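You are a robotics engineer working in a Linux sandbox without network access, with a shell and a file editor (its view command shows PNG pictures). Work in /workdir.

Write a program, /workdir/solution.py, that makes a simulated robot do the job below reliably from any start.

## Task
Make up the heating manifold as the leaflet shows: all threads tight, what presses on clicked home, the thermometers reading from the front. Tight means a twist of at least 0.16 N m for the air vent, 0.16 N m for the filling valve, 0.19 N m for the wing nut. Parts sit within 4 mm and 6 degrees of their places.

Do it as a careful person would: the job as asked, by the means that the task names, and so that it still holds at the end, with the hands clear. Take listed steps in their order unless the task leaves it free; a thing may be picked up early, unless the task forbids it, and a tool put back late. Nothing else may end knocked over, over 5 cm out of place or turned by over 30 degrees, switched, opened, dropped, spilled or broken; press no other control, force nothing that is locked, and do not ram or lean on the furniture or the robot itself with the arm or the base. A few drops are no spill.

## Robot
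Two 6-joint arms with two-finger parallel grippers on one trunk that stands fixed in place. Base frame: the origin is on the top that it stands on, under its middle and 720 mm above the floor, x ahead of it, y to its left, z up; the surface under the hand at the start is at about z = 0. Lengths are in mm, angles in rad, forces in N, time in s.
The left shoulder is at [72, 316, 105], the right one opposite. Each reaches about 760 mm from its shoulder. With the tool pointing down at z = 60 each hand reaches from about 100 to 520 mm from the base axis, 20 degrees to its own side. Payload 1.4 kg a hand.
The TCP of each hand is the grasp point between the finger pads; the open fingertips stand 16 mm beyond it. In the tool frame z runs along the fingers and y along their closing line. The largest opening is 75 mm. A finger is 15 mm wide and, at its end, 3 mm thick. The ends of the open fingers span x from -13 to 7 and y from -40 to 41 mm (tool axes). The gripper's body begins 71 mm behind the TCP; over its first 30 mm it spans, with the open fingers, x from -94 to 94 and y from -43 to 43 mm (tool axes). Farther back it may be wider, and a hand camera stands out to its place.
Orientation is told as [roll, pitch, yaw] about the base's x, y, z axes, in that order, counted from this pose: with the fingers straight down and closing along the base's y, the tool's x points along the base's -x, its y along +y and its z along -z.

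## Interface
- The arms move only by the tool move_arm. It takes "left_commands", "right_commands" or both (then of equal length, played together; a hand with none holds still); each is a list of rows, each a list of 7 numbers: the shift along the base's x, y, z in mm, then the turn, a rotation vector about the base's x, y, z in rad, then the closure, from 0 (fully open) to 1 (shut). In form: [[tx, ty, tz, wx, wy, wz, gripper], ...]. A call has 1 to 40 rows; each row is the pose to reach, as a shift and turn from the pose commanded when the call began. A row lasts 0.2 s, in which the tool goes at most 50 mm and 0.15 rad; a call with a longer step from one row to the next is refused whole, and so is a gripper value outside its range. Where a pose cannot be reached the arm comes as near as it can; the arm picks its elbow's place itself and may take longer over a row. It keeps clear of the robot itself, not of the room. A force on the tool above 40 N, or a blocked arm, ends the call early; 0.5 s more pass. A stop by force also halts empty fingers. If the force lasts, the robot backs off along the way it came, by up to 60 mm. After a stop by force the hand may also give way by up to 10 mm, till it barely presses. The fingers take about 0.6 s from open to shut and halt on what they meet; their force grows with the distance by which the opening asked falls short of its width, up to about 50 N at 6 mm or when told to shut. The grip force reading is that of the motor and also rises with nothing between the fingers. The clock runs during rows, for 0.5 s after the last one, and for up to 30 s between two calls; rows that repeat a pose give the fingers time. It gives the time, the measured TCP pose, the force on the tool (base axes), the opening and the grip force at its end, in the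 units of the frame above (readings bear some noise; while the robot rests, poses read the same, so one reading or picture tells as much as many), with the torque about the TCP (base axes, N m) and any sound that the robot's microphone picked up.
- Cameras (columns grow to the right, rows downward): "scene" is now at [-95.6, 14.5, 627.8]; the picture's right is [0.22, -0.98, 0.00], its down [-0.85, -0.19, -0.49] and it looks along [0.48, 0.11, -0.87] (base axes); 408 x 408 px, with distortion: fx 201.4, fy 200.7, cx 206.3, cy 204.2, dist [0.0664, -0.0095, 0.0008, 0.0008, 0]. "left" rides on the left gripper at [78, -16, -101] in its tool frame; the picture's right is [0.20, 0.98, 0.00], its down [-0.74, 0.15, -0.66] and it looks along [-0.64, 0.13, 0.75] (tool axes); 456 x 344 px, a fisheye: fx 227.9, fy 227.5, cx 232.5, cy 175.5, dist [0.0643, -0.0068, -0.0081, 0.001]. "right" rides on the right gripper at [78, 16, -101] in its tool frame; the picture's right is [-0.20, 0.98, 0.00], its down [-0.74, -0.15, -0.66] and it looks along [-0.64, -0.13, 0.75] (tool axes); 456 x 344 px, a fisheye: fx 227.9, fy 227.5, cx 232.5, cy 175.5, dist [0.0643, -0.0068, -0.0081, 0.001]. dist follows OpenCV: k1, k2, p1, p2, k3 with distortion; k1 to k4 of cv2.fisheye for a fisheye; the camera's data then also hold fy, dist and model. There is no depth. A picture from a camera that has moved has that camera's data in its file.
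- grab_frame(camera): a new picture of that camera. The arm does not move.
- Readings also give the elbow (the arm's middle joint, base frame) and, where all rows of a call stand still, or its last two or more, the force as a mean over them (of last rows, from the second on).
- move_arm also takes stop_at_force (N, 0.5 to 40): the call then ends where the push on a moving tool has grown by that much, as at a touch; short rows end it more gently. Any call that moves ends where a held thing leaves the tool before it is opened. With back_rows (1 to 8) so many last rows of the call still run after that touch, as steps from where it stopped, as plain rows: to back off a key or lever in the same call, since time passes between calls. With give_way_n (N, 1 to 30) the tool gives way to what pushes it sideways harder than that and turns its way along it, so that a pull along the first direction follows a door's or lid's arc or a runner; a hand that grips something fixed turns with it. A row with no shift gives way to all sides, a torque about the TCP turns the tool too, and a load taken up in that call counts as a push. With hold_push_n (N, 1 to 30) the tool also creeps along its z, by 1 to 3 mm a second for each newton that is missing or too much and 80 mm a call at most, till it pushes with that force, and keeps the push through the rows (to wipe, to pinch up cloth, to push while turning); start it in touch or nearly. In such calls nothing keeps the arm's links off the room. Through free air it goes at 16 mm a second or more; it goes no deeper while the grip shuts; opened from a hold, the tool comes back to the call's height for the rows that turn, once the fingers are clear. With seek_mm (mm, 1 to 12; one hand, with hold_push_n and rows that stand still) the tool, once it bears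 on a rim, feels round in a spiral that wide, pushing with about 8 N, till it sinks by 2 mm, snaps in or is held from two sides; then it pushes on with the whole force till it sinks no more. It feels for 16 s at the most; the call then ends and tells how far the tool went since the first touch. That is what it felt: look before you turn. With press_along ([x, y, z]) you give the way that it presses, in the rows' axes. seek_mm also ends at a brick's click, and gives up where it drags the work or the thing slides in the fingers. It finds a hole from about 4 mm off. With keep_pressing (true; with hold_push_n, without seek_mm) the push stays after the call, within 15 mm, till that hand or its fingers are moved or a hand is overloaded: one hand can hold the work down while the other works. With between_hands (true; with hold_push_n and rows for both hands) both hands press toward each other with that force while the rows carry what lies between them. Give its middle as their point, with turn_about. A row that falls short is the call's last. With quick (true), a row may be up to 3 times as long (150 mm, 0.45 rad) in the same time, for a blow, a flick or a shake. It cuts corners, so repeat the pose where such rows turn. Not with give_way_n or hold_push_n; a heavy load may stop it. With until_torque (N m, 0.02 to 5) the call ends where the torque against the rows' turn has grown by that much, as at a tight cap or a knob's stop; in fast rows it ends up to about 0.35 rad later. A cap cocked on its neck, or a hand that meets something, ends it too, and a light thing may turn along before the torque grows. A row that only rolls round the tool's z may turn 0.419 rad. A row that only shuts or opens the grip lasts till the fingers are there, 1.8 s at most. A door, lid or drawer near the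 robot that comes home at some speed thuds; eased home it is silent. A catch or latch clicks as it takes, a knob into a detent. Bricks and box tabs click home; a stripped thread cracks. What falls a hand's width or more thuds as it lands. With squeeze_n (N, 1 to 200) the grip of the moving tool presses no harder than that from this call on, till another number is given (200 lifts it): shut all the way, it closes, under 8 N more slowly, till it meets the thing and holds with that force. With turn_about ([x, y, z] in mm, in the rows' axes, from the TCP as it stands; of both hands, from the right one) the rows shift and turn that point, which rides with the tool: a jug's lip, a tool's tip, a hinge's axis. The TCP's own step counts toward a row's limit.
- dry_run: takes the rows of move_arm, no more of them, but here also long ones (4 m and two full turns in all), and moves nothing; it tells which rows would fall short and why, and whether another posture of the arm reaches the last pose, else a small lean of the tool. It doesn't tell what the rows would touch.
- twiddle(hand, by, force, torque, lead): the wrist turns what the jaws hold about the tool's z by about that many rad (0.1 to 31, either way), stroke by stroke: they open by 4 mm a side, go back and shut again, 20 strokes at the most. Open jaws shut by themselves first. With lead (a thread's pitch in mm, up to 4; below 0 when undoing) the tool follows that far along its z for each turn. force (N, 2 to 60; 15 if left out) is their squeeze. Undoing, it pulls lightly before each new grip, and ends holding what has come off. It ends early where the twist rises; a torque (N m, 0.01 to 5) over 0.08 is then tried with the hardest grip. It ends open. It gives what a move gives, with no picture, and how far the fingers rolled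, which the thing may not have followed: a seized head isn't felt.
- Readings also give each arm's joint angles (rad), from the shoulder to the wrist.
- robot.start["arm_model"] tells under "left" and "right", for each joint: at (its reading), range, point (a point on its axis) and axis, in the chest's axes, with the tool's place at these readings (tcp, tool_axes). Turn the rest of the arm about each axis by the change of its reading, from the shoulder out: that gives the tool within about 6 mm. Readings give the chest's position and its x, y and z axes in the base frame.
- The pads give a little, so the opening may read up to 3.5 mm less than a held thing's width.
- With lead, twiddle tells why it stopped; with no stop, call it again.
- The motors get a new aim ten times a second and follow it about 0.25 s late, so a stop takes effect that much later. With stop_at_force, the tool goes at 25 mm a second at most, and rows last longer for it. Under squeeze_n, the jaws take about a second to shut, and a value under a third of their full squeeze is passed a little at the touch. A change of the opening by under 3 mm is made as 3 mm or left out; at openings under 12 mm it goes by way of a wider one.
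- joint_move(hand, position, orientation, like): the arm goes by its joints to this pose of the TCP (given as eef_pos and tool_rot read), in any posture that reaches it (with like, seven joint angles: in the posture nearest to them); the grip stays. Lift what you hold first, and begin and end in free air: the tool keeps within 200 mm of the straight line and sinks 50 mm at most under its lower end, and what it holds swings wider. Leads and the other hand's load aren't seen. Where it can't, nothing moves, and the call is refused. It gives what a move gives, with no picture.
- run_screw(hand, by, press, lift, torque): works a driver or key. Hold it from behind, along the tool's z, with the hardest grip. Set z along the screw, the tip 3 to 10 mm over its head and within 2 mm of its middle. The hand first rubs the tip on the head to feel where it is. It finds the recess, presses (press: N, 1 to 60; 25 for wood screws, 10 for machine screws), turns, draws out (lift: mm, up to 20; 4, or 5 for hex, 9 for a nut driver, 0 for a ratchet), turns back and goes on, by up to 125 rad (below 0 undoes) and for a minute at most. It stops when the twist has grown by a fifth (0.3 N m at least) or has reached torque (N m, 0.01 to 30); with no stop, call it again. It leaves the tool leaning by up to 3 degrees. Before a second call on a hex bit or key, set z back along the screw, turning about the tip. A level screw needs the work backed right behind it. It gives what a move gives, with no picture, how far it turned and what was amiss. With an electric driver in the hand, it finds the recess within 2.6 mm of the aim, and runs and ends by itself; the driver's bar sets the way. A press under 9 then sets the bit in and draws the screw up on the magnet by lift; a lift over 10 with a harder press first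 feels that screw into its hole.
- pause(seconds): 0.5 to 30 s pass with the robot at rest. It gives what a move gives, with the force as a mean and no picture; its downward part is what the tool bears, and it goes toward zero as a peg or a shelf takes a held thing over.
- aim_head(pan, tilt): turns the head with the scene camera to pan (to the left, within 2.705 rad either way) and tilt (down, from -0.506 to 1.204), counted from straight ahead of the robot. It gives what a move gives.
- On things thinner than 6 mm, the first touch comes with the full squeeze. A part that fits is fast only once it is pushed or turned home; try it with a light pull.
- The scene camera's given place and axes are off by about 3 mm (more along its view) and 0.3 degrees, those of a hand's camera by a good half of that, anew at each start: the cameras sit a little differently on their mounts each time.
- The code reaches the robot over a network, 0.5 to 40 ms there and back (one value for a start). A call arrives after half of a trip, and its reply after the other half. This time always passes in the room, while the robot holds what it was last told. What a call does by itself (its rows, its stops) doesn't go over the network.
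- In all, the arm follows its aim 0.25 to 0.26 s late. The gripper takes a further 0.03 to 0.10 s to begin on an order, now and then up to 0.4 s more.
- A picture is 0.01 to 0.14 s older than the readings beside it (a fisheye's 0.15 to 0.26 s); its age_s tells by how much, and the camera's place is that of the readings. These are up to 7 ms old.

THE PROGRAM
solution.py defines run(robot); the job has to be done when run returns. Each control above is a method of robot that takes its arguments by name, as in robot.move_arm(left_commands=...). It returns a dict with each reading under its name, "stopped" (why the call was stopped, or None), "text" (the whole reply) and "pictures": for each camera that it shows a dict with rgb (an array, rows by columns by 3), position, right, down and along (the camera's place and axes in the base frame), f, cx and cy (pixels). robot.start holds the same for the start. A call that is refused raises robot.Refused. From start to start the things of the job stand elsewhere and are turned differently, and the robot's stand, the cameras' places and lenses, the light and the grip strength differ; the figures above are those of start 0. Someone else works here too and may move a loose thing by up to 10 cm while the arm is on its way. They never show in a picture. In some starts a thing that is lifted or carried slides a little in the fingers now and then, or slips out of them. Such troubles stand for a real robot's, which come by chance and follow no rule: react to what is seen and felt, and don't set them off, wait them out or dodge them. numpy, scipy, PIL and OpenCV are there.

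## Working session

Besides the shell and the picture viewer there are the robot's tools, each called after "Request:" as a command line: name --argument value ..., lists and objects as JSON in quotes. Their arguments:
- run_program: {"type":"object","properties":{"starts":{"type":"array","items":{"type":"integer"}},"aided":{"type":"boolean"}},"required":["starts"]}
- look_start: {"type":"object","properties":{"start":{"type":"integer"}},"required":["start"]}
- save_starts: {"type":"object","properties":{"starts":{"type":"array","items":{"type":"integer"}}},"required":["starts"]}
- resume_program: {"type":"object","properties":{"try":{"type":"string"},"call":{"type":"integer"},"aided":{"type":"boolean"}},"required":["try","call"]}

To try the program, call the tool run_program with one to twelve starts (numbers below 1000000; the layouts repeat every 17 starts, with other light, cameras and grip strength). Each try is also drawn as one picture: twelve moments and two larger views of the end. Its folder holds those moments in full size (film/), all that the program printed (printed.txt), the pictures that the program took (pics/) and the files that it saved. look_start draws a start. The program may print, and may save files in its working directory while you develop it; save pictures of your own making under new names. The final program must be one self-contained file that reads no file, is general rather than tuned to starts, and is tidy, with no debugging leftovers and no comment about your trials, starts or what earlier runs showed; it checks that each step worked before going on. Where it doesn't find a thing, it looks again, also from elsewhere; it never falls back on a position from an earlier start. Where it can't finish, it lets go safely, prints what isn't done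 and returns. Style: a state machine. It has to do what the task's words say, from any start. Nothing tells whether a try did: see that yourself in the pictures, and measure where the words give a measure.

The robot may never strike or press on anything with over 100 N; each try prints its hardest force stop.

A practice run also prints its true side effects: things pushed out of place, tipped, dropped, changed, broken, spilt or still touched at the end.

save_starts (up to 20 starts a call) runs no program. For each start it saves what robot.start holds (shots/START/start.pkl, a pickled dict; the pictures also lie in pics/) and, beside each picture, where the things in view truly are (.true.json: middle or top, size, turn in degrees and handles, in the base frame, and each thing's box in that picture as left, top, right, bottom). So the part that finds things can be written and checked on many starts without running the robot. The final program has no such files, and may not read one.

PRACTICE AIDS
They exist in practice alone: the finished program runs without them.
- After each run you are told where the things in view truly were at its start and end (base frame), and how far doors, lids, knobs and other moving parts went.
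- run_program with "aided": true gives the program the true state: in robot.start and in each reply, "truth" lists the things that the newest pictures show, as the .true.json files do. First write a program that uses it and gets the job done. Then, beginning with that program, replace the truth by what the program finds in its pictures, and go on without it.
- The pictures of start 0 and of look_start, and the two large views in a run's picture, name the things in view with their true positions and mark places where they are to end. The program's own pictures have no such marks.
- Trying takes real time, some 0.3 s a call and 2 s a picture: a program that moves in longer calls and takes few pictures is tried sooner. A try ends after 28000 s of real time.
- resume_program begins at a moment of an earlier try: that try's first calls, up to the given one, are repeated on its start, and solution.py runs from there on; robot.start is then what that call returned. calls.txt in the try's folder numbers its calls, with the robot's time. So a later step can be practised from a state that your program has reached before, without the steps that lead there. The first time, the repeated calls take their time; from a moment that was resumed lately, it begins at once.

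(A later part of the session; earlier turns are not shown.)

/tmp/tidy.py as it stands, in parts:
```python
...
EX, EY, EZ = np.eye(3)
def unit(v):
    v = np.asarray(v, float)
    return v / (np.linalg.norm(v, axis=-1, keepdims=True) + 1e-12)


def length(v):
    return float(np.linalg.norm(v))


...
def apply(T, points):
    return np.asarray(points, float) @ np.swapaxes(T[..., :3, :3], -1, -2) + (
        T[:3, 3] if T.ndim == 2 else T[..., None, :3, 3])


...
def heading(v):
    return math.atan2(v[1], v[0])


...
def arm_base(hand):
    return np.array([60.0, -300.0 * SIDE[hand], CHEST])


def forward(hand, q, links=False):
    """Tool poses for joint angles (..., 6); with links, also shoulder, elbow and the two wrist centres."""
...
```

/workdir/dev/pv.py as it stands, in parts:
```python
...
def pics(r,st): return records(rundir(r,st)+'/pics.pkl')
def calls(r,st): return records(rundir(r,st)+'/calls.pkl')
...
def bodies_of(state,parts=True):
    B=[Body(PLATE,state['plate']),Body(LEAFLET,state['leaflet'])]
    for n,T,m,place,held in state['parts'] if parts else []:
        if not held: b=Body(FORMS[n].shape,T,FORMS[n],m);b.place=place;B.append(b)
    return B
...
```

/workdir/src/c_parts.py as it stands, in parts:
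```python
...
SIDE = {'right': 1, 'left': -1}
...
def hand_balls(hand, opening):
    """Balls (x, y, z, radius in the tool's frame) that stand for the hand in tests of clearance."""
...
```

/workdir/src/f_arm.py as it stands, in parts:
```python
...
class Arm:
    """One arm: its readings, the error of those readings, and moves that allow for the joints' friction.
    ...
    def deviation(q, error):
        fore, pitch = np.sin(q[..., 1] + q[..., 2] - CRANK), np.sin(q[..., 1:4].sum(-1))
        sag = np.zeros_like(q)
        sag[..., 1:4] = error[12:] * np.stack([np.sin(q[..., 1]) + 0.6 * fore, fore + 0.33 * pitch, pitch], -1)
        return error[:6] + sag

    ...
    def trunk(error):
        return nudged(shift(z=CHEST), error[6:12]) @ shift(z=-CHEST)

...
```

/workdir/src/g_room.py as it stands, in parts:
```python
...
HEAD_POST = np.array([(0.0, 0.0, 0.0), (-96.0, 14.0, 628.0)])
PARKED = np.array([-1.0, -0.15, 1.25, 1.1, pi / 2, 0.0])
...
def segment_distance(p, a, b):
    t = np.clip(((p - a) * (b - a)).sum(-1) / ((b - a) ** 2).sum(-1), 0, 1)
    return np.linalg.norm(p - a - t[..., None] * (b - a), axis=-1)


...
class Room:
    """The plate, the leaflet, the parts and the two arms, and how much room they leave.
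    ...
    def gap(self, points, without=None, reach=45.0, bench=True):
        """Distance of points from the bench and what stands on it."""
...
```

```bash
cd /workdir/dev && grep -l "leant" ../runs/*/log.txt; grep -h "leant" ../runs/*/log.txt | cut -c1-160 | head -30; cat pv.py | head -70; ls ../runs/021_start57/film
```

```text
../runs/014_start6/log.txt
../runs/019_start38/log.txt
../runs/021_start57/log.txt
 531 278     ! move_arm the left forearm leant on something, up to 5 N
 532 279     ! move_arm the left forearm leant on something, up to 6 N
 534 280     ! move_arm the left forearm leant on something, up to 5 N
2154 1347     ! move_arm the right forearm leant on something, up to 16 N
2158 1348     ! move_arm the right forearm leant on something, up to 25 N
2160 1349     ! move_arm the right forearm leant on something, up to 25 N
1055 1033     ! move_arm the right forearm leant on something, up to 13 N / stopped in row 10 (right hand): the arm was blocked (forearm on something outside); 
1056 1034     ! joint_move the right forearm leant on something, up to 5 N
"""helpers to read a run's logged pictures"""
from tk import *
ASKED=[];FORMS={f.name:f for k in KINDS.values() for f in k.forms}
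def records(f):
    f=open(f,'rb');out=[]
    while True:
        try: out.append(pickle.load(f))
        except Exception: return out
def rundir(r,st): return f'/workdir/v/f{st}' if r=='f' else f'/workdir/runs/{int(r):03d}_start{st}'
def pics(r,st): return records(rundir(r,st)+'/pics.pkl')
def calls(r,st): return records(rundir(r,st)+'/calls.pkl')
def picture(rec):
    d=dict(rec['data']);d['rgb']=cv2.imdecode(d['rgb'],1)[...,::-1];p=Picture(d);p.pose=rec['pose'];p.hand=[(hand_shape(round(rec['width'])),inverse(rec['mount']))];return p
PLATE=Shape(plate_solids(),4)
def bodies_of(state,parts=True):
    B=[Body(PLATE,state['plate']),Body(LEAFLET,state['leaflet'])]
    for n,T,m,place,held in state['parts'] if parts else []:
        if not held: b=Body(FORMS[n].shape,T,FORMS[n],m);b.place=place;B.append(b)
    return B
def shown(rec,state=None,s=1,crop=None):
    p=picture(rec);items=in_camera(p,bodies_of(state or rec['state']))
    if rec['load']: items=[(FORMS[rec['load']].shape,inverse(rec['mount'])@rec['held'])]+items
    return overlay(p,items,s,crop,others=p.hand,allv=True)
def job_at(rec,state=None,st=0):
    """a Job in the state logged with this picture, and the picture"""
    L=state or rec['state'];s0=pickle.load(open(f'/workdir/shots/{st%17}/start.pkl','rb'));b=Job(type('R',(),dict(start=s0,Refused=KeyError)));room=b.room
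    room.plate=Body(b.plate,L['plate']);room.leaflet=Body(LEAFLET,L['leaflet']);room.parts=[]
    for a,e in zip(b.arms,L['arms']): a.error,a.mount,a.sense,a.q=e;a.would_pass=lambda p:True;a.would_reach=lambda q,o:ASKED.append(q) is None
    arm=next(a for a in b.arms if a.hand==rec['hand']);arm.width=rec['width']
    for n,T,m,pl,h in L['parts']:
        p=Body(FORMS[n].shape,T,FORMS[n],m);room.parts.append(p);b.calibrated=b.surveyed=True
        if pl: p.place=next(x for x in b.places if x.label==pl);p.place.part=p;p.place.done=pl!=L['place']
        if h: arm.load,arm.held=p,rec['held']
    b.place=next((x for x in b.places if x.label==L['place']),None)
    pic=picture(rec);pic.arm=arm;pic.q=rec['q'];return b,arm,pic
def from_checkpoint(r,st,n):
    import io,zlib
    class U(pickle.Unpickler):
        def find_class(s,m,n): return globals()[n] if n in globals() and m!='builtins' and not m.startswith('numpy') else super().find_class(m,n)
        def persistent_load(s,i):
            t,v=i
            return globals()[v] if t=='g' else FORMS[v] if t=='k' else FORMS[v].shape if t=='s' else None
    b,n=U(io.BytesIO(zlib.decompress(open(rundir(r,st)+'/ck_%04d.bin'%n,'rb').read()))).load();b.planner=Planner(b.room)
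    b.surveyed=True
    for p in b.room.parts: p.upset=getattr(p,'upset',False)
    for a in b.arms: a.would_pass=lambda p:True;a.would_reach=lambda q,o:ASKED.append(q) is None
    return b
00_0s.png
01_37s.png
02_85s.png
03_125s.png
04_196s.png
05_300s.png
06_482s.png
07_672s.png
08_875s.png
09_1023s.png
10_1198s.png
11_1376s.png
```

```bash
cd /workdir/dev && cat > t126.py <<'E'
from pv import *
ev=[]
for r,st,n,hand in ((19,38,1347,'right'),(19,38,1348,'right'),(21,57,1033,'right'),(21,57,1034,'right'),(14,6,278,'left'),(14,6,279,'left')):
    try:
        c=next(c for c in calls(r,st) if c[0]==n)
    except Exception as e: print(r,st,e);continue
    q=np.delete(c[3][hand+'_joint angles'],2)
    rec=[p for p in pics(r,st) if p['n']<=n][-1];L=rec['state']
    T,cen=forward(hand,q,True)
    print(r,st,n,'q',q.round(2),'pitch',q[1:4].sum().round(2),'tcp',T[:3,3].round(),cen.round().tolist(),'plate',L['plate'][:3,3].round(),round(heading(L['plate'][:3,0]),2))
    print('   near',[(a,b[:3,3].round().tolist()) for a,b,*_ in L['parts'] if min(length((b[:3,3]-p)[:2]) for p in cen[2:])<110])
E
python3 t126.py
```

```text
19 38 1347 q [ 0.59  0.32  2.23  1.29  1.67 -0.16] pitch 3.84 tcp [ 157. -263.   31.] [[77.0, -289.0, 105.0], [145.0, -243.0, 356.0], [299.0, -139.0, 186.0], [260.0, -165.0, 129.0]] plate [ 408. -150.    0.] -0.0
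   near [('blue bar', [352.0, -152.0, 19.0])]
19 38 1348 q [ 0.59  0.36  2.2   1.37  1.67 -0.16] pitch 3.92 tcp [ 155. -264.   42.] [[77.0, -289.0, 105.0], [154.0, -237.0, 352.0], [307.0, -133.0, 181.0], [264.0, -162.0, 128.0]] plate [ 408. -150.    0.] -0.0
   near [('blue bar', [352.0, -152.0, 19.0])]
21 57 1033 q [-2.32  0.26  2.6   1.26  0.21  0.46] pitch 4.11 tcp [ 101. -500.  125.] [[46.0, -315.0, 105.0], [1.0, -363.0, 361.0], [-86.0, -457.0, 143.0], [-44.0, -412.0, 101.0]] plate [407. -47.   0.] 0.0
   near []
21 57 1034 q [-2.32  0.26  2.6   1.26  0.21  0.46] pitch 4.11 tcp [ 101. -501.  125.] [[46.0, -315.0, 105.0], [1.0, -363.0, 361.0], [-86.0, -457.0, 143.0], [-45.0, -412.0, 101.0]] plate [407. -47.   0.] 0.0
   near []
14 6 278 q [0.3  0.32 2.22 1.12 1.03 0.63] pitch 3.66 tcp [178. 149.  29.] [[79.0, 294.0, 105.0], [158.0, 269.0, 356.0], [337.0, 213.0, 187.0], [302.0, 224.0, 123.0]] plate [402. -48.   0.] 0.0
   near [('red thermometer', [411.0, 160.0, -0.0]), ('flow meter', [352.0, 146.0, -1.0]), ('flow meter', [385.0, 222.0, 0.0]), ('flow meter', [443.0, 231.0, -0.0])]
14 6 279 q [0.3  0.32 2.22 1.12 1.03 0.62] pitch 3.66 tcp [179. 150.  29.] [[79.0, 294.0, 105.0], [158.0, 269.0, 356.0], [337.0, 214.0, 187.0], [302.0, 225.0, 123.0]] plate [402. -48.   0.] 0.0
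   near [('red thermometer', [411.0, 160.0, -0.0]), ('flow meter', [352.0, 146.0, -1.0]), ('flow meter', [385.0, 222.0, 0.0]), ('flow meter', [443.0, 231.0, -0.0])]
```

View /workdir/runs/021_start57/film/09_1023s.png

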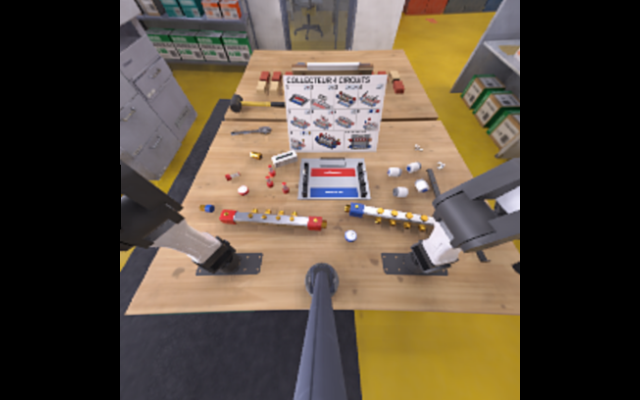

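```bash
cd /workdir/dev && cat > t127.py <<'E'
from pv import *
import glob,os
def scan(r,st):
    P=pics(r,st);C=calls(r,st);out=[];k=0;room=None
    P=[p for p in P if p['state'] and p['state']['plate'] is not None and p['state']['leaflet'] is not None]
    if not P: return out
    for c in C:
        if c[1] not in('move_arm','joint_move') or c[0]<150: continue
        while k+1<len(P) and P[k+1]['n']<=c[0]: k+=1;room=None
        L=P[k]['state']
        if room is None:
            room=Room([]);B=bodies_of(L);room.plate,room.leaflet,room.parts=B[0],B[1],B[2:]
        for a,hand in enumerate(SIDE):
            q=np.delete(c[3][hand+'_joint angles'],2)
            if q[1:4].sum()<3.3: continue
            err=L['arms'][a][0];qq=q+Arm.deviation(q,err);T,cen=forward(hand,qq,True);tr=Arm.trunk(err)
            rad=unit((cen[0]-arm_base(hand)));p=qq[1:4].sum()+pi/2;x0=sin(p)*rad+cos(p)*EZ
            pts=apply(tr,cen[3]-np.outer([60,70,80,90],x0))
            g=room.gap(pts,None,80.)
            if g.min()<45: out.append((g.round(),r,st,c[0],hand,'leant' in c[3]['text']))
    return out
A=[]
for d in sorted(glob.glob('../runs/0*')):
    b=os.path.basename(d);r,st=int(b[:3]),int(b.split('start')[1])
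    if r>=19 or (r,st)==(14,6):
        try: o=scan(r,st)
        except Exception as e: print(b,repr(e));continue
        le=[x for x in o if x[-1]];no=sorted([x for x in o if not x[-1]],key=lambda x:x[0][2])
        print(b,'LEANT',[(x[0].tolist(),x[3]) for x in le],'free',[(x[0].tolist(),x[3]) for x in no[:2]],len(no))
E
python3 t127.py
```

```text
014_start6 LEANT [([36.0, 30.0, 25.0, 20.0], 278), ([36.0, 30.0, 25.0, 20.0], 279), ([36.0, 31.0, 26.0, 21.0], 280)] free [([51.0, 43.0, 36.0, 30.0], 454), ([51.0, 43.0, 36.0, 30.0], 455)] 10
019_start34 LEANT [] free [] 0
019_start35 LEANT [] free [] 0
019_start36 LEANT [] free [] 0
019_start37 LEANT [] free [([56.0, 49.0, 41.0, 34.0], 1167)] 1
019_start38 LEANT [([30.0, 24.0, 17.0, 11.0], 1347), ([29.0, 22.0, 16.0, 10.0], 1348), ([42.0, 35.0, 28.0, 21.0], 1349)] free [([31.0, 24.0, 17.0, 11.0], 1343), ([31.0, 24.0, 17.0, 11.0], 1344)] 11
019_start39 LEANT [] free [] 0
019_start41 LEANT [] free [] 0
019_start42 LEANT [] free [] 0
019_start43 LEANT [] free [] 0
019_start44 LEANT [] free [] 0
019_start46 LEANT [] free [([64.0, 34.0, 27.0, 28.0], 1651), ([59.0, 35.0, 28.0, 21.0], 1653)] 5
019_start48 LEANT [] free [([47.0, 45.0, 43.0, 41.0], 2001), ([47.0, 45.0, 43.0, 41.0], 2002)] 2
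020_start52 LEANT [] free [] 0
020_start53 LEANT [] free [] 0
020_start54 LEANT [] free [([68.0, 64.0, 48.0, 39.0], 1365), ([68.0, 64.0, 48.0, 39.0], 1366)] 2
020_start56 LEANT [] free [] 0
020_start57 LEANT [] free [] 0
020_start60 LEANT [] free [([68.0, 59.0, 51.0, 42.0], 1774), ([68.0, 59.0, 51.0, 43.0], 1775)] 2
020_start61 LEANT [] free [] 0
020_start62 LEANT [] free [([57.0, 52.0, 47.0, 43.0], 2535), ([57.0, 52.0, 47.0, 40.0], 2536)] 4
020_start63 LEANT [] free [([80.0, 34.0, 35.0, 30.0], 1274), ([80.0, 34.0, 35.0, 30.0], 1275)] 4
020_start64 LEANT [] free [] 0
020_start65 LEANT [] free [] 0
020_start66 LEANT [] free [] 0
021_start53 LEANT [] free [] 0
021_start56 LEANT [] free [] 0
021_start57 LEANT [([47.0, 38.0, 30.0, 22.0], 1033), ([47.0, 38.0, 30.0, 22.0], 1034)] free [([30.0, 24.0, 20.0, 20.0], 160), ([30.0, 24.0, 20.0, 20.0], 161)] 9
021_start60 LEANT [] free [] 0
021_start62 LEANT [] free [] 0
021_start65 LEANT [] free [([52.0, 46.0, 40.0, 33.0], 737), ([52.0, 46.0, 40.0, 33.0], 738)] 5
```

```bash
cd /workdir/dev && grep -n "robot's body" ../runs/0*/log.txt | cut -c1-260; cat > t128.py <<'E'
from pv import *
import glob,os
for d in sorted(glob.glob('../runs/02*'))+sorted(glob.glob('../runs/019*')):
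    b=os.path.basename(d);r,st=int(b[:3]),int(b.split('start')[1])
    best=[]
    for c in calls(r,st):
        if c[1] not in('move_arm','joint_move'): continue
        for hand in SIDE:
            q=np.delete(c[3][hand+'_joint angles'],2);T,cen=forward(hand,q,True)
            if np.abs(q-PARKED).max()<0.2: continue
            rad=unit((cen[0]-arm_base(hand)));p=q[1:4].sum()+pi/2;x0=sin(p)*rad+cos(p)*EZ
            balls=hand_balls(hand,round(c[3][hand+'_width']));pts=apply(T,balls[:,:3]);g=segment_distance(pts,*HEAD_POST)-48-balls[:,3];k=g.argmin()
            m=segment_distance(cen[3]-80*x0,*HEAD_POST)-48-32
            hit="robot's body" in c[3]['text']
            if hit: print('HIT',b,c[0],hand,q.round(2),'gap',g[k].round(),balls[k].round(),pts[k].round(),'motor',m.round(),'F',c[3][hand+'_force'])
            else: best.append((g[k].round(),c[0],balls[k].round().tolist(),pts[k].round().tolist()))
    print(b,min(best))
E
python3 t128.py
```

```text
../runs/013_start6/log.txt:99: 385 211     ! move_arm right hand out of reach, approached as far as the arm can: row 18 (row 18: the arm would meet the robot's body; short by 10.0 mm and 0.052 rad)
../runs/014_start0/log.txt:3: 206 120 PROBE [260 -300 25] [100 -300 25] 0 right hand would fall short: row 11, 12, 13, 14, 15, 16, 17, 18, 19, 20, 21, 22, 23, 24, 25, 26, 27, 28, 29, 30, 31, 32, 33, 34 (row 11: the arm would meet the robot's body; short by 8.0
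../runs/014_start0/log.txt:4: 206 121 PROBE [260 -300 25] [100 -300 25] 1.5 right hand would fall short: row 17, 18, 19, 20, 21, 22, 23, 24, 25, 26, 27, 28, 29, 30, 31, 32, 33, 34 (row 17: the arm would meet the robot's body; short by 4.0 mm and 0.0 rad; no cl
../runs/014_start0/log.txt:5: 206 122 PROBE [260 -300 25] [100 -300 25] -1.5 right hand would fall short: row 17, 18, 19, 20, 21, 22, 23, 24, 25, 26, 27, 28, 29, 30, 31, 32, 33, 34 (row 17: the arm would meet the robot's body; short by 7.0 mm and 0.0 rad; no c
../runs/014_start0/log.txt:6: 206 123 PROBE [260 -300 80] [100 -300 80] 0 right hand would fall short: row 18, 19, 20, 21, 22, 23, 24, 25, 26, 27, 28, 29, 30, 31, 32, 33, 34 (row 18: the arm would meet the robot's body; short by 6.0 mm and 0.0 rad; no clear po
../runs/014_start0/log.txt:7: 206 124 PROBE [260 -300 80] [100 -300 80] 1.5 right hand would fall short: row 19, 20, 21, 22, 23, 24, 25, 26, 27, 28, 29, 30, 31, 32, 33, 34 (row 19: the arm would meet the robot's body; short by 5.0 mm and 0.0 rad; no clear post
../runs/014_start0/log.txt:8: 206 125 PROBE [260 -300 80] [100 -300 80] -1.5 right hand would fall short: row 19, 20, 21, 22, 23, 24, 25, 26, 27, 28, 29, 30, 31, 32, 33, 34 (row 19: the arm would meet the robot's body; short by 7.0 mm and 0.0 rad; no clear pos
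../runs/014_start0/log.txt:9: 206 126 PROBE [260 -60 25] [60 -40 25] 1.2 right hand would fall short: row 29, 30, 31, 32, 33, 34 (row 29: the arm would meet the robot's body; short by 4.0 mm and 0.0 rad; no clear posture reaches the last pose from here)
../runs/014_start0/log.txt:11: 206 128 PROBE [260 -60 25] [60 -40 25] -0.2 right hand would fall short: row 28, 29, 30, 31, 32, 33, 34 (row 28: the arm would meet the robot's body; short by 4.0 mm and 0.0 rad; no clear posture reaches the last pose from here; 
../runs/014_start0/log.txt:12: 206 129 PROBE [260 -60 90] [60 -40 90] 1.2 right hand would fall short: row 34 (row 34: the arm would meet the robot's body; short by 8.0 mm and 0.0 rad; no clear posture reaches the last pose from here)
../runs/014_start0/log.txt:14: 206 131 PROBE [260 -60 90] [60 -40 90] -0.2 right hand would fall short: row 32, 33, 34 (row 32: the arm would meet the robot's body; short by 8.0 mm and 0.0 rad; no clear posture reaches the last pose from here; it does with the
../runs/014_start2/log.txt:3: 213 125 PROBE [260 -300 25] [100 -300 25] 0 right hand would fall short: row 11, 12, 13, 14, 15, 16, 17, 18, 19, 20, 21, 22, 23, 24, 25, 26, 27, 28, 29, 30, 31, 32, 33, 34 (row 11: the arm would meet the robot's body; short by 7.0
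../runs/014_start2/log.txt:4: 213 126 PROBE [260 -300 25] [100 -300 25] 1.5 right hand would fall short: row 17, 18, 19, 20, 21, 22, 23, 24, 25, 26, 27, 28, 29, 30, 31, 32, 33, 34 (row 17: the arm would meet the robot's body; short by 4.0 mm and 0.0 rad; no cl
../runs/014_start2/log.txt:5: 213 127 PROBE [260 -300 25] [100 -300 25] -1.5 right hand would fall short: row 17, 18, 19, 20, 21, 22, 23, 24, 25, 26, 27, 28, 29, 30, 31, 32, 33, 34 (row 17: the arm would meet the robot's body; short by 7.0 mm and 0.0 rad; no c
../runs/014_start2/log.txt:6: 213 128 PROBE [260 -300 80] [100 -300 80] 0 right hand would fall short: row 18, 19, 20, 21, 22, 23, 24, 25, 26, 27, 28, 29, 30, 31, 32, 33, 34 (row 18: the arm would meet the robot's body; short by 5.0 mm and 0.0 rad; no clear po
../runs/014_start2/log.txt:7: 213 129 PROBE [260 -300 80] [100 -300 80] 1.5 right hand would fall short: row 19, 20, 21, 22, 23, 24, 25, 26, 27, 28, 29, 30, 31, 32, 33, 34 (row 19: the arm would meet the robot's body; short by 5.0 mm and 0.0 rad; no clear post
../runs/014_start2/log.txt:8: 213 130 PROBE [260 -300 80] [100 -300 80] -1.5 right hand would fall short: row 19, 20, 21, 22, 23, 24, 25, 26, 27, 28, 29, 30, 31, 32, 33, 34 (row 19: the arm would meet the robot's body; short by 7.0 mm and 0.0 rad; no clear pos
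../runs/014_start2/log.txt:9: 213 131 PROBE [260 -60 25] [60 -40 25] 1.2 right hand would fall short: row 29, 30, 31, 32, 33, 34 (row 29: the arm would meet the robot's body; short by 4.0 mm and 0.0 rad; no clear posture reaches the last pose from here)
../runs/014_start2/log.txt:11: 213 133 PROBE [260 -60 25] [60 -40 25] -0.2 right hand would fall short: row 28, 29, 30, 31, 32, 33, 34 (row 28: the arm would meet the robot's body; short by 5.0 mm and 0.0 rad; no clear posture reaches the last pose from here; 
../runs/014_start2/log.txt:12: 213 134 PROBE [260 -60 90] [60 -40 90] 1.2 right hand would fall short: row 34 (row 34: the arm would meet the robot's body; short by 8.0 mm and 0.0 rad; no clear posture reaches the last pose from here)
../runs/014_start6/log.txt:3: 196 113 PROBE [260 -300 25] [100 -300 25] 0 right hand would fall short: row 11, 12, 13, 14, 15, 16, 17, 18, 19, 20, 21, 22, 23, 24, 25, 26, 27, 28, 29, 30, 31, 32, 33, 34 (row 11: the arm would meet the robot's body; short by 7.0
../runs/014_start6/log.txt:4: 196 114 PROBE [260 -300 25] [100 -300 25] 1.5 right hand would fall short: row 17, 18, 19, 20, 21, 22, 23, 24, 25, 26, 27, 28, 29, 30, 31, 32, 33, 34 (row 17: the arm would meet the robot's body; short by 5.0 mm and 0.0 rad; no cl
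../runs/014_start6/log.txt:5: 196 115 PROBE [260 -300 25] [100 -300 25] -1.5 right hand would fall short: row 17, 18, 19, 20, 21, 22, 23, 24, 25, 26, 27, 28, 29, 30, 31, 32, 33, 34 (row 17: the arm would meet the robot's body; short by 7.0 mm and 0.0 rad; no c
../runs/014_start6/log.txt:6: 196 116 PROBE [260 -300 80] [100 -300 80] 0 right hand would fall short: row 18, 19, 20, 21, 22, 23, 24, 25, 26, 27, 28, 29, 30, 31, 32, 33, 34 (row 18: the arm would meet the robot's body; short by 6.0 mm and 0.0 rad; no clear po
../runs/014_start6/log.txt:7: 196 117 PROBE [260 -300 80] [100 -300 80] 1.5 right hand would fall short: row 19, 20, 21, 22, 23, 24, 25, 26, 27, 28, 29, 30, 31, 32, 33, 34 (row 19: the arm would meet the robot's body; short by 6.0 mm and 0.0 rad; no clear post
../runs/014_start6/log.txt:8: 196 118 PROBE [260 -300 80] [100 -300 80] -1.5 right hand would fall short: row 19, 20, 21, 22, 23, 24, 25, 26, 27, 28, 29, 30, 31, 32, 33, 34 (row 19: the arm would meet the robot's body; short by 7.0 mm and 0.0 rad; no clear pos
../runs/014_start6/log.txt:9: 196 119 PROBE [260 -60 25] [60 -40 25] 1.2 right hand would fall short: row 29, 30, 31, 32, 33, 34 (row 29: the arm would meet the robot's body; short by 5.0 mm and 0.0 rad; no clear posture reaches the last pose from here)
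../runs/014_start6/log.txt:11: 196 121 PROBE [260 -60 25] [60 -40 25] -0.2 right hand would fall short: row 28, 29, 30, 31, 32, 33, 34 (row 28: the arm would meet the robot's body; short by 4.0 mm and 0.0 rad; no clear posture reaches the last pose from here; 
../runs/014_start6/log.txt:12: 196 122 PROBE [260 -60 90] [60 -40 90] 1.2 right hand would fall short: row 34 (row 34: the arm would meet the robot's body; short by 7.0 mm and 0.0 rad; no clear posture reaches the last pose from here)
../runs/014_start6/log.txt:14: 196 124 PROBE [260 -60 90] [60 -40 90] -0.2 right hand would fall short: row 32, 33, 34 (row 32: the arm would meet the robot's body; short by 9.0 mm and 0.0 rad; no clear posture reaches the last pose from here; it does with the
../runs/016_start1/log.txt:86: 418 220     ! dry_run right hand would fall short: row 14 (row 14: the arm would meet the robot's body; short by 46.0 mm and 0.0 rad; no clear posture reaches the last pose from here; it does with the tool turned by [-0.192, 0.17
../runs/016_start1/log.txt:87: 418 221     ! dry_run right hand would fall short: row 14, 15 (row 14: the arm would meet the robot's body; short by 6.0 mm and 0.0 rad; no clear posture reaches the last pose from here; it does with the tool turned by [-0.192, 0
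../runs/016_start1/log.txt:88: 418 222     ! dry_run right hand would fall short: row 15 (row 15: the arm would meet the robot's body; short by 48.0 mm and 0.0 rad; no clear posture reaches the last pose from here; it does with the tool turned by [-0.192, 0.17
../runs/016_start1/log.txt:89: 418 223     ! dry_run right hand would fall short: row 15, 16 (row 15: the arm would meet the robot's body; short by 11.0 mm and 0.017 rad; no clear posture reaches the last pose from here; it does with the tool turned by [-0.192
../runs/016_start1/log.txt:90: 418 224     ! dry_run right hand would fall short: row 14, 15 (row 14: the arm would meet the robot's body; short by 7.0 mm and 0.017 rad; no clear posture reaches the last pose from here; it does with the tool turned by [-0.192,
../runs/016_start1/log.txt:97: 418 225     ! dry_run right hand would fall short: row 14 (row 14: the arm would meet the robot's body; short by 45.0 mm and 0.0 rad; no clear posture reaches the last pose from here; it does with the tool turned by [-0.192, 0.17
../runs/016_start1/log.txt:98: 418 226     ! dry_run right hand would fall short: row 14, 15 (row 14: the arm would meet the robot's body; short by 8.0 mm and 0.035 rad; no clear posture reaches the last pose from here; it does with the tool turned by [-0.192,
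../runs/016_start1/log.txt:99: 418 227     ! dry_run right hand would fall short: row 15 (row 15: the arm would meet the robot's body; short by 47.0 mm and 0.0 rad; no clear posture reaches the last pose from here; it does with the tool turned by [-0.192, 0.17
../runs/016_start1/log.txt:100: 418 228     ! dry_run right hand would fall short: row 15, 16 (row 15: the arm would meet the robot's body; short by 12.0 mm and 0.052 rad; no clear posture reaches the last pose from here; it does with the tool turned by [-0.19
../runs/016_start1/log.txt:101: 418 229     ! dry_run right hand would fall short: row 16 (row 16: the arm would meet the robot's body; short by 42.0 mm and 0.0 rad; no clear posture reaches the last pose from here; it does with the tool turned by [-0.192, 0.1
../runs/016_start1/log.txt:108: 418 230     ! dry_run right hand would fall short: row 14 (row 14: the arm would meet the robot's body; short by 46.0 mm and 0.0 rad; no clear posture reaches the last pose from here; it does with the tool turned by [-0.175, 0.1
../runs/016_start1/log.txt:109: 418 231     ! dry_run right hand would fall short: row 14, 15 (row 14: the arm would meet the robot's body; short by 5.0 mm and 0.0 rad; no clear posture reaches the last pose from here; it does with the tool turned by [-0.175, 
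../runs/016_start1/log.txt:110: 418 232     ! dry_run right hand would fall short: row 15 (row 15: the arm would meet the robot's body; short by 48.0 mm and 0.0 rad; no clear posture reaches the last pose from here; it does with the tool turned by [-0.175, 0.1
../runs/016_start1/log.txt:111: 418 233     ! dry_run right hand would fall short: row 15, 16 (row 15: the arm would meet the robot's body; short by 8.0 mm and 0.0 rad; no clear posture reaches the last pose from here; it does with the tool turned by [-0.175, 
../runs/016_start1/log.txt:112: 418 234     ! dry_run right hand would fall short: row 16 (row 16: the arm would meet the robot's body; short by 48.0 mm and 0.0 rad; no clear posture reaches the last pose from here; it does with the tool turned by [-0.175, 0.1
../runs/016_start1/log.txt:119: 418 235     ! dry_run right hand would fall short: row 8, 9 (row 8: the arm would meet the robot's body; short by 6.0 mm and 0.017 rad; no clear posture reaches the last pose from here; it does with the tool turned by [0.0, 0.24
../runs/016_start1/log.txt:120: 418 236     ! dry_run right hand would fall short: row 9, 10 (row 9: the arm would meet the robot's body; short by 15.0 mm and 0.035 rad; no clear posture reaches the last pose from here; it does with the tool turned by [0.0, 0.
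../runs/016_start1/log.txt:121: 418 237     ! dry_run right hand would fall short: row 10 (row 10: the arm would meet the robot's body; short by 43.0 mm and 0.0 rad; no clear posture reaches the last pose from here; it does with the tool turned by [0.0, 0.244,
../runs/016_start1/log.txt:122: 418 238     ! dry_run right hand would fall short: row 10, 11 (row 10: the arm would meet the robot's body; short by 4.0 mm and 0.0 rad; no clear posture reaches the last pose from here; it does with the tool turned by [0.0, 0.2
../runs/016_start1/log.txt:123: 418 239     ! dry_run right hand would fall short: row 9, 10 (row 9: the arm would meet the robot's body; short by 8.0 mm and 0.035 rad; no clear posture reaches the last pose from here; it does with the tool turned by [0.0, 0.2
../runs/016_start1/log.txt:130: 418 240     ! dry_run right hand would fall short: row 7, 8 (row 7: the arm would meet the robot's body; short by 3.0 mm and 0.0 rad; no clear posture reaches the last pose from here; it does with the tool turned by [0.0, 0.244,
../runs/016_start1/log.txt:131: 418 241     ! dry_run right hand would fall short: row 8, 9 (row 8: the arm would meet the robot's body; short by 6.0 mm and 0.0 rad; no clear posture reaches the last pose from here; it does with the tool turned by [0.0, 0.244,
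../runs/016_start1/log.txt:132: 418 242     ! dry_run right hand would fall short: row 9 (row 9: the arm would meet the robot's body; short by 45.0 mm and 0.0 rad; no clear posture reaches the last pose from here; it does with the tool turned by [0.0, 0.244, -
../runs/016_start1/log.txt:133: 418 243     ! dry_run right hand would fall short: row 9, 10 (row 9: the arm would meet the robot's body; short by 4.0 mm and 0.0 rad; no clear posture reaches the last pose from here; it does with the tool turned by [0.0, 0.244
../runs/016_start1/log.txt:134: 418 244     ! dry_run right hand would fall short: row 9, 10 (row 9: the arm would meet the robot's body; short by 12.0 mm and 0.035 rad; no clear posture reaches the last pose from here; it does with the tool turned by [0.0, 0.
../runs/016_start1/log.txt:141: 418 245     ! dry_run right hand would fall short: row 10 (row 10: the arm would meet the robot's body; short by 46.0 mm and 0.0 rad; no clear posture reaches the last pose from here; it does with the tool turned by [0.0, 0.227,
../runs/016_start1/log.txt:142: 418 246     ! dry_run right hand would fall short: row 10, 11 (row 10: the arm would meet the robot's body; short by 14.0 mm and 0.087 rad; no clear posture reaches the last pose from here; it does with the tool turned by [0.0, 
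../runs/016_start1/log.txt:143: 418 247     ! dry_run right hand would fall short: row 11 (row 11: the arm would meet the robot's body; short by 43.0 mm and 0.0 rad; no clear posture reaches the last pose from here; it does with the tool turned by [0.0, 0.227,
../runs/016_start1/log.txt:144: 418 248     ! dry_run right hand would fall short: row 11, 12 (row 11: the arm would meet the robot's body; short by 5.0 mm and 0.035 rad; no clear posture reaches the last pose from here; it does with the tool turned by [0.0, 0
< truncated lines 60-726 >
... ! dry_run right hand would fall short: row 17 (row 17: the arm would meet the robot's body; short by 16.0 mm and 0.0 rad; no clear posture reaches the last pose from here; it does with the tool turned by [0.175, -0.1
../runs/021_start57/log.txt:78: 388 248     ! dry_run right hand would fall short: row 18 (row 18: the arm would meet the robot's body; short by 16.0 mm and 0.0 rad; no clear posture reaches the last pose from here; it does with the tool turned by [0.175, -0.1
../runs/021_start57/log.txt:79: 388 249     ! dry_run right hand would fall short: row 17 (row 17: the arm would meet the robot's body; short by 16.0 mm and 0.0 rad; no clear posture reaches the last pose from here; it does with the tool turned by [0.175, -0.1
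../runs/021_start57/log.txt:80: 388 250     ! dry_run right hand would fall short: row 17 (row 17: the arm would meet the robot's body; short by 16.0 mm and 0.0 rad; no clear posture reaches the last pose from here; it does with the tool turned by [0.175, -0.1
../runs/021_start57/log.txt:81: 388 251     ! dry_run right hand would fall short: row 18 (row 18: the arm would meet the robot's body; short by 16.0 mm and 0.0 rad; no clear posture reaches the last pose from here; it does with the tool turned by [0.175, -0.1
../runs/021_start57/log.txt:82: 388 252     ! dry_run right hand would fall short: row 22 (row 22: the arm would meet the robot's body; short by 17.0 mm and 0.0 rad; no clear posture reaches the last pose from here; it does with the tool turned by [0.175, -0.1
../runs/021_start57/log.txt:83: 388 253     ! dry_run right hand would fall short: row 19 (row 19: the arm would meet the robot's body; short by 15.0 mm and 0.0 rad; no clear posture reaches the last pose from here; it does with the tool turned by [0.175, -0.1
../runs/021_start57/log.txt:84: 388 254     ! dry_run right hand would fall short: row 20, 21 (row 20: the arm would meet the robot's body; short by 18.0 mm and 0.035 rad; no clear posture reaches the last pose from here; it does with the tool turned by [-0.20
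../runs/021_start57/log.txt:85: 388 255     ! dry_run right hand would fall short: row 24, 25 (row 24: the arm would meet the robot's body; short by 19.0 mm and 0.0 rad; no clear posture reaches the last pose from here; it does with the tool turned by [-0.209,
../runs/021_start57/log.txt:86: 388 256     ! dry_run right hand would fall short: row 19, 20 (row 19: the arm would meet the robot's body; short by 20.0 mm and 0.017 rad; no clear posture reaches the last pose from here; it does with the tool turned by [-0.20
../runs/021_start57/log.txt:87: 388 257     ! dry_run right hand would fall short: row 26, 27 (row 26: the arm would meet the robot's body; short by 16.0 mm and 0.017 rad; no clear posture reaches the last pose from here; it does with the tool turned by [-0.20
../runs/021_start57/log.txt:88: 388 258     ! dry_run right hand would fall short: row 17, 18 (row 17: the arm would meet the robot's body; short by 8.0 mm and 0.122 rad; no clear posture reaches the last pose from here; it does with the tool turned by [-0.209
../runs/021_start57/log.txt:89: 388 259     ! dry_run right hand would fall short: row 20, 21 (row 20: the arm would meet the robot's body; short by 18.0 mm and 0.035 rad; no clear posture reaches the last pose from here; it does with the tool turned by [-0.20
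../runs/021_start57/log.txt:90: 388 260     ! dry_run right hand would fall short: row 23, 24 (row 23: the arm would meet the robot's body; short by 20.0 mm and 0.0 rad; no clear posture reaches the last pose from here; it does with the tool turned by [-0.209,
../runs/021_start57/log.txt:254: 749 654     ! move_arm left hand out of reach, approached as far as the arm can: row 4 (row 4: the arm would meet the robot's body; short by 3.0 mm and 0.017 rad)
../runs/021_start62/log.txt:12: 304 204     ! dry_run right hand would fall short: row 20 (row 20: the arm would meet the robot's body; short by 32.0 mm and 0.0 rad; no clear posture reaches the last pose from here)
../runs/021_start62/log.txt:13: 304 205     ! dry_run right hand would fall short: row 21 (row 21: the arm would meet the robot's body; short by 31.0 mm and 0.0 rad; no clear posture reaches the last pose from here)
../runs/021_start62/log.txt:14: 304 206     ! dry_run right hand would fall short: row 21 (row 21: the arm would meet the robot's body; short by 31.0 mm and 0.0 rad; no clear posture reaches the last pose from here)
../runs/021_start62/log.txt:15: 304 207     ! dry_run right hand would fall short: row 21 (row 21: the arm would meet the robot's body; short by 31.0 mm and 0.0 rad; no clear posture reaches the last pose from here)
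../runs/021_start62/log.txt:16: 304 208     ! dry_run right hand would fall short: row 22 (row 22: the arm would meet the robot's body; short by 33.0 mm and 0.0 rad; no clear posture reaches the last pose from here)
../runs/021_start62/log.txt:17: 304 209     ! dry_run right hand would fall short: row 23 (row 23: the arm would meet the robot's body; short by 32.0 mm and 0.0 rad; no clear posture reaches the last pose from here)
../runs/021_start62/log.txt:18: 304 210     ! dry_run right hand would fall short: row 21 (row 21: the arm would meet the robot's body; short by 31.0 mm and 0.0 rad; no clear posture reaches the last pose from here)
../runs/021_start62/log.txt:25: 304 251     ! dry_run left hand would fall short: row 21 (row 21: the arm would meet the robot's body; short by 35.0 mm and 0.052 rad; no clear posture reaches the last pose from here)
../runs/021_start62/log.txt:26: 304 252     ! dry_run left hand would fall short: row 22 (row 22: the arm would meet the robot's body; short by 33.0 mm and 0.052 rad; no clear posture reaches the last pose from here)
../runs/021_start62/log.txt:27: 304 253     ! dry_run left hand would fall short: row 21 (row 21: the arm would meet the robot's body; short by 35.0 mm and 0.052 rad; no clear posture reaches the last pose from here)
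../runs/021_start62/log.txt:28: 304 254     ! dry_run left hand would fall short: row 22 (row 22: the arm would meet the robot's body; short by 33.0 mm and 0.052 rad; no clear posture reaches the last pose from here)
../runs/021_start62/log.txt:29: 304 255     ! dry_run left hand would fall short: row 21 (row 21: the arm would meet the robot's body; short by 35.0 mm and 0.052 rad; no clear posture reaches the last pose from here)
../runs/021_start62/log.txt:30: 304 256     ! dry_run left hand would fall short: row 22 (row 22: the arm would meet the robot's body; short by 33.0 mm and 0.052 rad; no clear posture reaches the last pose from here)
../runs/021_start62/log.txt:31: 304 257     ! dry_run left hand would fall short: row 21 (row 21: the arm would meet the robot's body; short by 35.0 mm and 0.052 rad; no clear posture reaches the last pose from here)
../runs/021_start62/log.txt:38: 304 296     ! dry_run left hand would fall short: row 21 (row 21: the arm would meet the robot's body; short by 35.0 mm and 0.052 rad; no clear posture reaches the last pose from here)
../runs/021_start62/log.txt:39: 304 297     ! dry_run left hand would fall short: row 22 (row 22: the arm would meet the robot's body; short by 35.0 mm and 0.052 rad; no clear posture reaches the last pose from here)
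../runs/021_start62/log.txt:40: 304 298     ! dry_run left hand would fall short: row 21 (row 21: the arm would meet the robot's body; short by 36.0 mm and 0.052 rad; no clear posture reaches the last pose from here)
../runs/021_start62/log.txt:41: 304 299     ! dry_run left hand would fall short: row 22 (row 22: the arm would meet the robot's body; short by 35.0 mm and 0.052 rad; no clear posture reaches the last pose from here)
../runs/021_start62/log.txt:42: 304 300     ! dry_run left hand would fall short: row 21 (row 21: the arm would meet the robot's body; short by 37.0 mm and 0.052 rad; no clear posture reaches the last pose from here)
../runs/021_start62/log.txt:43: 304 301     ! dry_run left hand would fall short: row 22 (row 22: the arm would meet the robot's body; short by 35.0 mm and 0.052 rad; no clear posture reaches the last pose from here)
../runs/021_start62/log.txt:44: 304 302     ! dry_run left hand would fall short: row 21 (row 21: the arm would meet the robot's body; short by 37.0 mm and 0.052 rad; no clear posture reaches the last pose from here)
020_start52 (np.float64(13.0), 1651, [-22.0, 62.0, -68.0, 0.0], [16.0, -34.0, 211.0])
020_start53 (np.float64(21.0), 287, [86.0, -17.0, -110.0, 19.0], [28.0, 77.0, 134.0])
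020_start54 (np.float64(28.0), 119, [86.0, -17.0, -110.0, 19.0], [19.0, 79.0, 276.0])
HIT 020_start56 2013 right [ 1.47  0.88  0.94  1.25  1.82 -1.65] gap 118.0 [-91.  26. -81.  18.] [ 82. 159. 101.] motor 212.0 F [0.5, -1.9, 0.3]
020_start56 (np.float64(51.0), 156, [-91.0, 26.0, -81.0, 18.0], [68.0, 73.0, 179.0])
020_start57 (np.float64(12.0), 3045, [86.0, -17.0, -110.0, 19.0], [69.0, 29.0, 42.0])
HIT 020_start60 1202 right [ 1.77 -0.25  2.52  1.08  2.21 -1.26] gap 62.0 [-91. -26. -81.  18.] [  44. -114.   81.] motor -6.0 F [0.7, 0.9, 1.5]
HIT 020_start60 2366 left [ 1.52 -0.25  2.46  0.76  2.44  1.52] gap 9.0 [  86.  -17. -110.   19.] [32. 66. 56.] motor 26.0 F [-0.6, 0.5, -0.4]
HIT 020_start60 2395 left [ 1.54 -0.25  2.46  0.78  2.47  1.56] gap 6.0 [  86.  -17. -110.   19.] [30. 64. 57.] motor 20.0 F [0.2, 1.0, -0.4]
HIT 020_start60 2426 left [ 1.53 -0.24  2.46  0.76  2.46  1.54] gap 7.0 [  86.  -17. -110.   19.] [30. 64. 55.] motor 22.0 F [-0.1, 0.4, -0.8]
HIT 020_start60 2455 left [ 1.54 -0.25  2.46  0.76  2.47  1.55] gap 6.0 [  86.  -17. -110.   19.] [31. 63. 57.] motor 21.0 F [-0.9, 0.9, 0.3]
HIT 020_start60 2484 left [ 1.52 -0.24  2.46  0.77  2.45  1.52] gap 9.0 [  86.  -17. -110.   19.] [31. 66. 55.] motor 24.0 F [-0.5, 0.3, 0.0]
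HIT 020_start60 2514 left [ 1.53 -0.25  2.46  0.77  2.45  1.53] gap 7.0 [  86.  -17. -110.   19.] [30. 65. 57.] motor 23.0 F [0.5, 0.0, -0.5]
HIT 020_start60 2543 left [ 1.53 -0.26  2.46  0.76  2.46  1.55] gap 7.0 [  86.  -17. -110.   19.] [31. 63. 58.] motor 22.0 F [-0.1, 1.4, -0.3]
HIT 020_start60 2573 left [ 1.52 -0.24  2.46  0.76  2.46  1.53] gap 8.0 [  86.  -17. -110.   19.] [32. 65. 56.] motor 24.0 F [0.4, 1.0, -0.4]
HIT 020_start60 2602 left [ 1.53 -0.25  2.46  0.76  2.47  1.54] gap 8.0 [  86.  -17. -110.   19.] [32. 64. 57.] motor 22.0 F [-0.3, 0.6, 0.5]
HIT 020_start60 2631 left [ 1.53 -0.25  2.47  0.76  2.46  1.54] gap 8.0 [  86.  -17. -110.   19.] [31. 66. 55.] motor 22.0 F [1.3, 1.4, 0.3]
HIT 020_start60 2659 left [ 1.54 -0.24  2.46  0.79  2.46  1.56] gap 8.0 [  86.  -17. -110.   19.] [28. 67. 55.] motor 20.0 F [-0.3, 1.6, -0.4]
HIT 020_start60 2688 left [ 1.52 -0.26  2.47  0.75  2.45  1.52] gap 8.0 [  86.  -17. -110.   19.] [31. 65. 57.] motor 24.0 F [-0.5, 0.4, -1.1]
HIT 020_start60 2721 left [ 1.54 -0.26  2.47  0.76  2.47  1.54] gap 9.0 [  86.  -17. -110.   19.] [30. 66. 55.] motor 20.0 F [0.2, 0.9, -0.3]
HIT 020_start60 2749 left [ 1.54 -0.24  2.46  0.78  2.46  1.56] gap 7.0 [  86.  -17. -110.   19.] [30. 65. 56.] motor 20.0 F [0.9, 0.8, -0.8]
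HIT 020_start60 2778 left [ 1.52 -0.24  2.46  0.77  2.45  1.54] gap 7.0 [  86.  -17. -110.   19.] [31. 63. 56.] motor 25.0 F [0.4, 1.5, -0.4]
HIT 020_start60 2806 left [ 1.51 -0.25  2.46  0.75  2.43  1.51] gap 8.0 [  86.  -17. -110.   19.] [32. 65. 57.] motor 28.0 F [-0.3, 0.8, 0.0]
HIT 020_start60 2834 left [ 1.53 -0.25  2.46  0.77  2.45  1.54] gap 6.0 [  86.  -17. -110.   19.] [30. 63. 58.] motor 24.0 F [0.3, 0.5, -0.2]
HIT 020_start60 2862 left [ 1.54 -0.26  2.46  0.77  2.46  1.55] gap 6.0 [  86.  -17. -110.   19.] [29. 65. 57.] motor 20.0 F [1.0, 1.4, -0.3]
HIT 020_start60 2891 left [ 1.52 -0.24  2.46  0.76  2.44  1.53] gap 7.0 [  86.  -17. -110.   19.] [32. 63. 57.] motor 27.0 F [0.0, -0.9, 0.0]
HIT 020_start60 2920 left [ 1.54 -0.24  2.46  0.79  2.46  1.56] gap 7.0 [  86.  -17. -110.   19.] [29. 66. 56.] motor 19.0 F [0.5, 0.4, -1.4]
020_start60 (np.float64(5.0), 2835, [86.0, -17.0, -110.0, 19.0], [30.0, 62.0, 59.0])
020_start61 (np.float64(37.0), 2118, [86.0, -17.0, -110.0, 19.0], [56.0, 85.0, 45.0])
HIT 020_start62 1670 left [1.39 0.56 1.48 0.51 1.65 0.62] gap 63.0 [  86.  -17. -110.   19.] [  48. -112.  105.] motor 202.0 F [0.3, 1.5, 1.4]
020_start62 (np.float64(59.0), 1667, [86.0, -17.0, -110.0, 19.0], [46.0, -106.0, 120.0])
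020_start63 (np.float64(8.0), 1764, [-22.0, -61.0, -68.0, 0.0], [16.0, 35.0, 210.0])
HIT 020_start64 161 right [ 1.92  0.01  2.53  0.9   2.26 -1.01] gap 30.0 [-91. -26. -81.  18.] [ 22. -91.  38.] motor -26.0 F [0.3, -0.2, 0.8]
020_start64 (np.float64(26.0), 160, [-91.0, -26.0, -81.0, 18.0], [20.0, -87.0, 48.0])
020_start65 (np.float64(28.0), 1984, [86.0, -17.0, -110.0, 19.0], [83.0, 37.0, 40.0])
020_start66 (np.float64(51.0), 1350, [86.0, 17.0, -110.0, 19.0], [87.0, 32.0, 187.0])
HIT 021_start53 834 left [ 2.06 -0.36  2.58  0.83  2.2  -1.7 ] gap 22.0 [-22.  55. -68.   0.] [ 14.  65. 113.] motor 4.0 F [-3.7, 1.2, 9.7]
HIT 021_start53 959 left [ 2.05 -0.35  2.57  0.84  2.15 -1.68] gap 22.0 [-22.  55. -68.   0.] [ 13.  66. 110.] motor 2.0 F [-1.5, -0.6, 10.2]
021_start53 (np.float64(3.0), 697, [10.0, 57.0, -68.0, 0.0], [28.0, 19.0, 133.0])
021_start56 (np.float64(89.0), 107, [-44.0, 0.0, -150.0, 32.0], [121.0, 62.0, 262.0])
HIT 021_start57 654 left [ 2.02 -0.15  2.6   0.69  2.17 -1.39] gap 15.0 [-53.  54. -68.   0.] [ 7. 62. 60.] motor -12.0 F [0.1, 0.0, 1.0]
021_start57 (np.float64(-5.0), 1140, [-91.0, 26.0, -81.0, 18.0], [26.0, 17.0, 227.0])
021_start60 (np.float64(132.0), 294, [7.0, 40.0, 14.0, 0.0], [149.0, -36.0, 186.0])
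021_start62 (np.float64(34.0), 1536, [86.0, -17.0, -110.0, 19.0], [67.0, 54.0, 138.0])
021_start65 (np.float64(14.0), 989, [86.0, 17.0, -110.0, 19.0], [74.0, -22.0, 33.0])
019_start34 (np.float64(28.0), 407, [7.0, 49.0, -44.0, 0.0], [63.0, -17.0, 79.0])
019_start35 (np.float64(8.0), 2906, [-91.0, -26.0, -81.0, 18.0], [44.0, -45.0, 88.0])
019_start36 (np.float64(24.0), 243, [86.0, -17.0, -110.0, 19.0], [31.0, 78.0, 136.0])
019_start37 (np.float64(53.0), 1514, [86.0, -17.0, -110.0, 19.0], [61.0, 100.0, 62.0])
019_start38 (np.float64(6.0), 127, [-91.0, 0.0, -81.0, 18.0], [44.0, 16.0, 185.0])
019_start39 (np.float64(38.0), 6866, [86.0, 17.0, -110.0, 19.0], [18.0, -80.0, 280.0])
019_start41 (np.float64(13.0), 1593, [-91.0, 26.0, -81.0, 18.0], [75.0, -4.0, 35.0])
019_start42 (np.float64(23.0), 223, [86.0, -17.0, -110.0, 19.0], [68.0, 22.0, 137.0])
019_start43 (np.float64(35.0), 922, [86.0, -17.0, -110.0, 19.0], [89.0, 40.0, 44.0])
019_start44 (np.float64(44.0), 266, [86.0, -17.0, -110.0, 19.0], [91.0, 13.0, 133.0])
019_start46 (np.float64(7.0), 1424, [-22.0, -62.0, -68.0, 0.0], [15.0, 34.0, 211.0])
019_start48 (np.float64(32.0), 2277, [-91.0, 26.0, -81.0, 18.0], [25.0, 87.0, 171.0])
```

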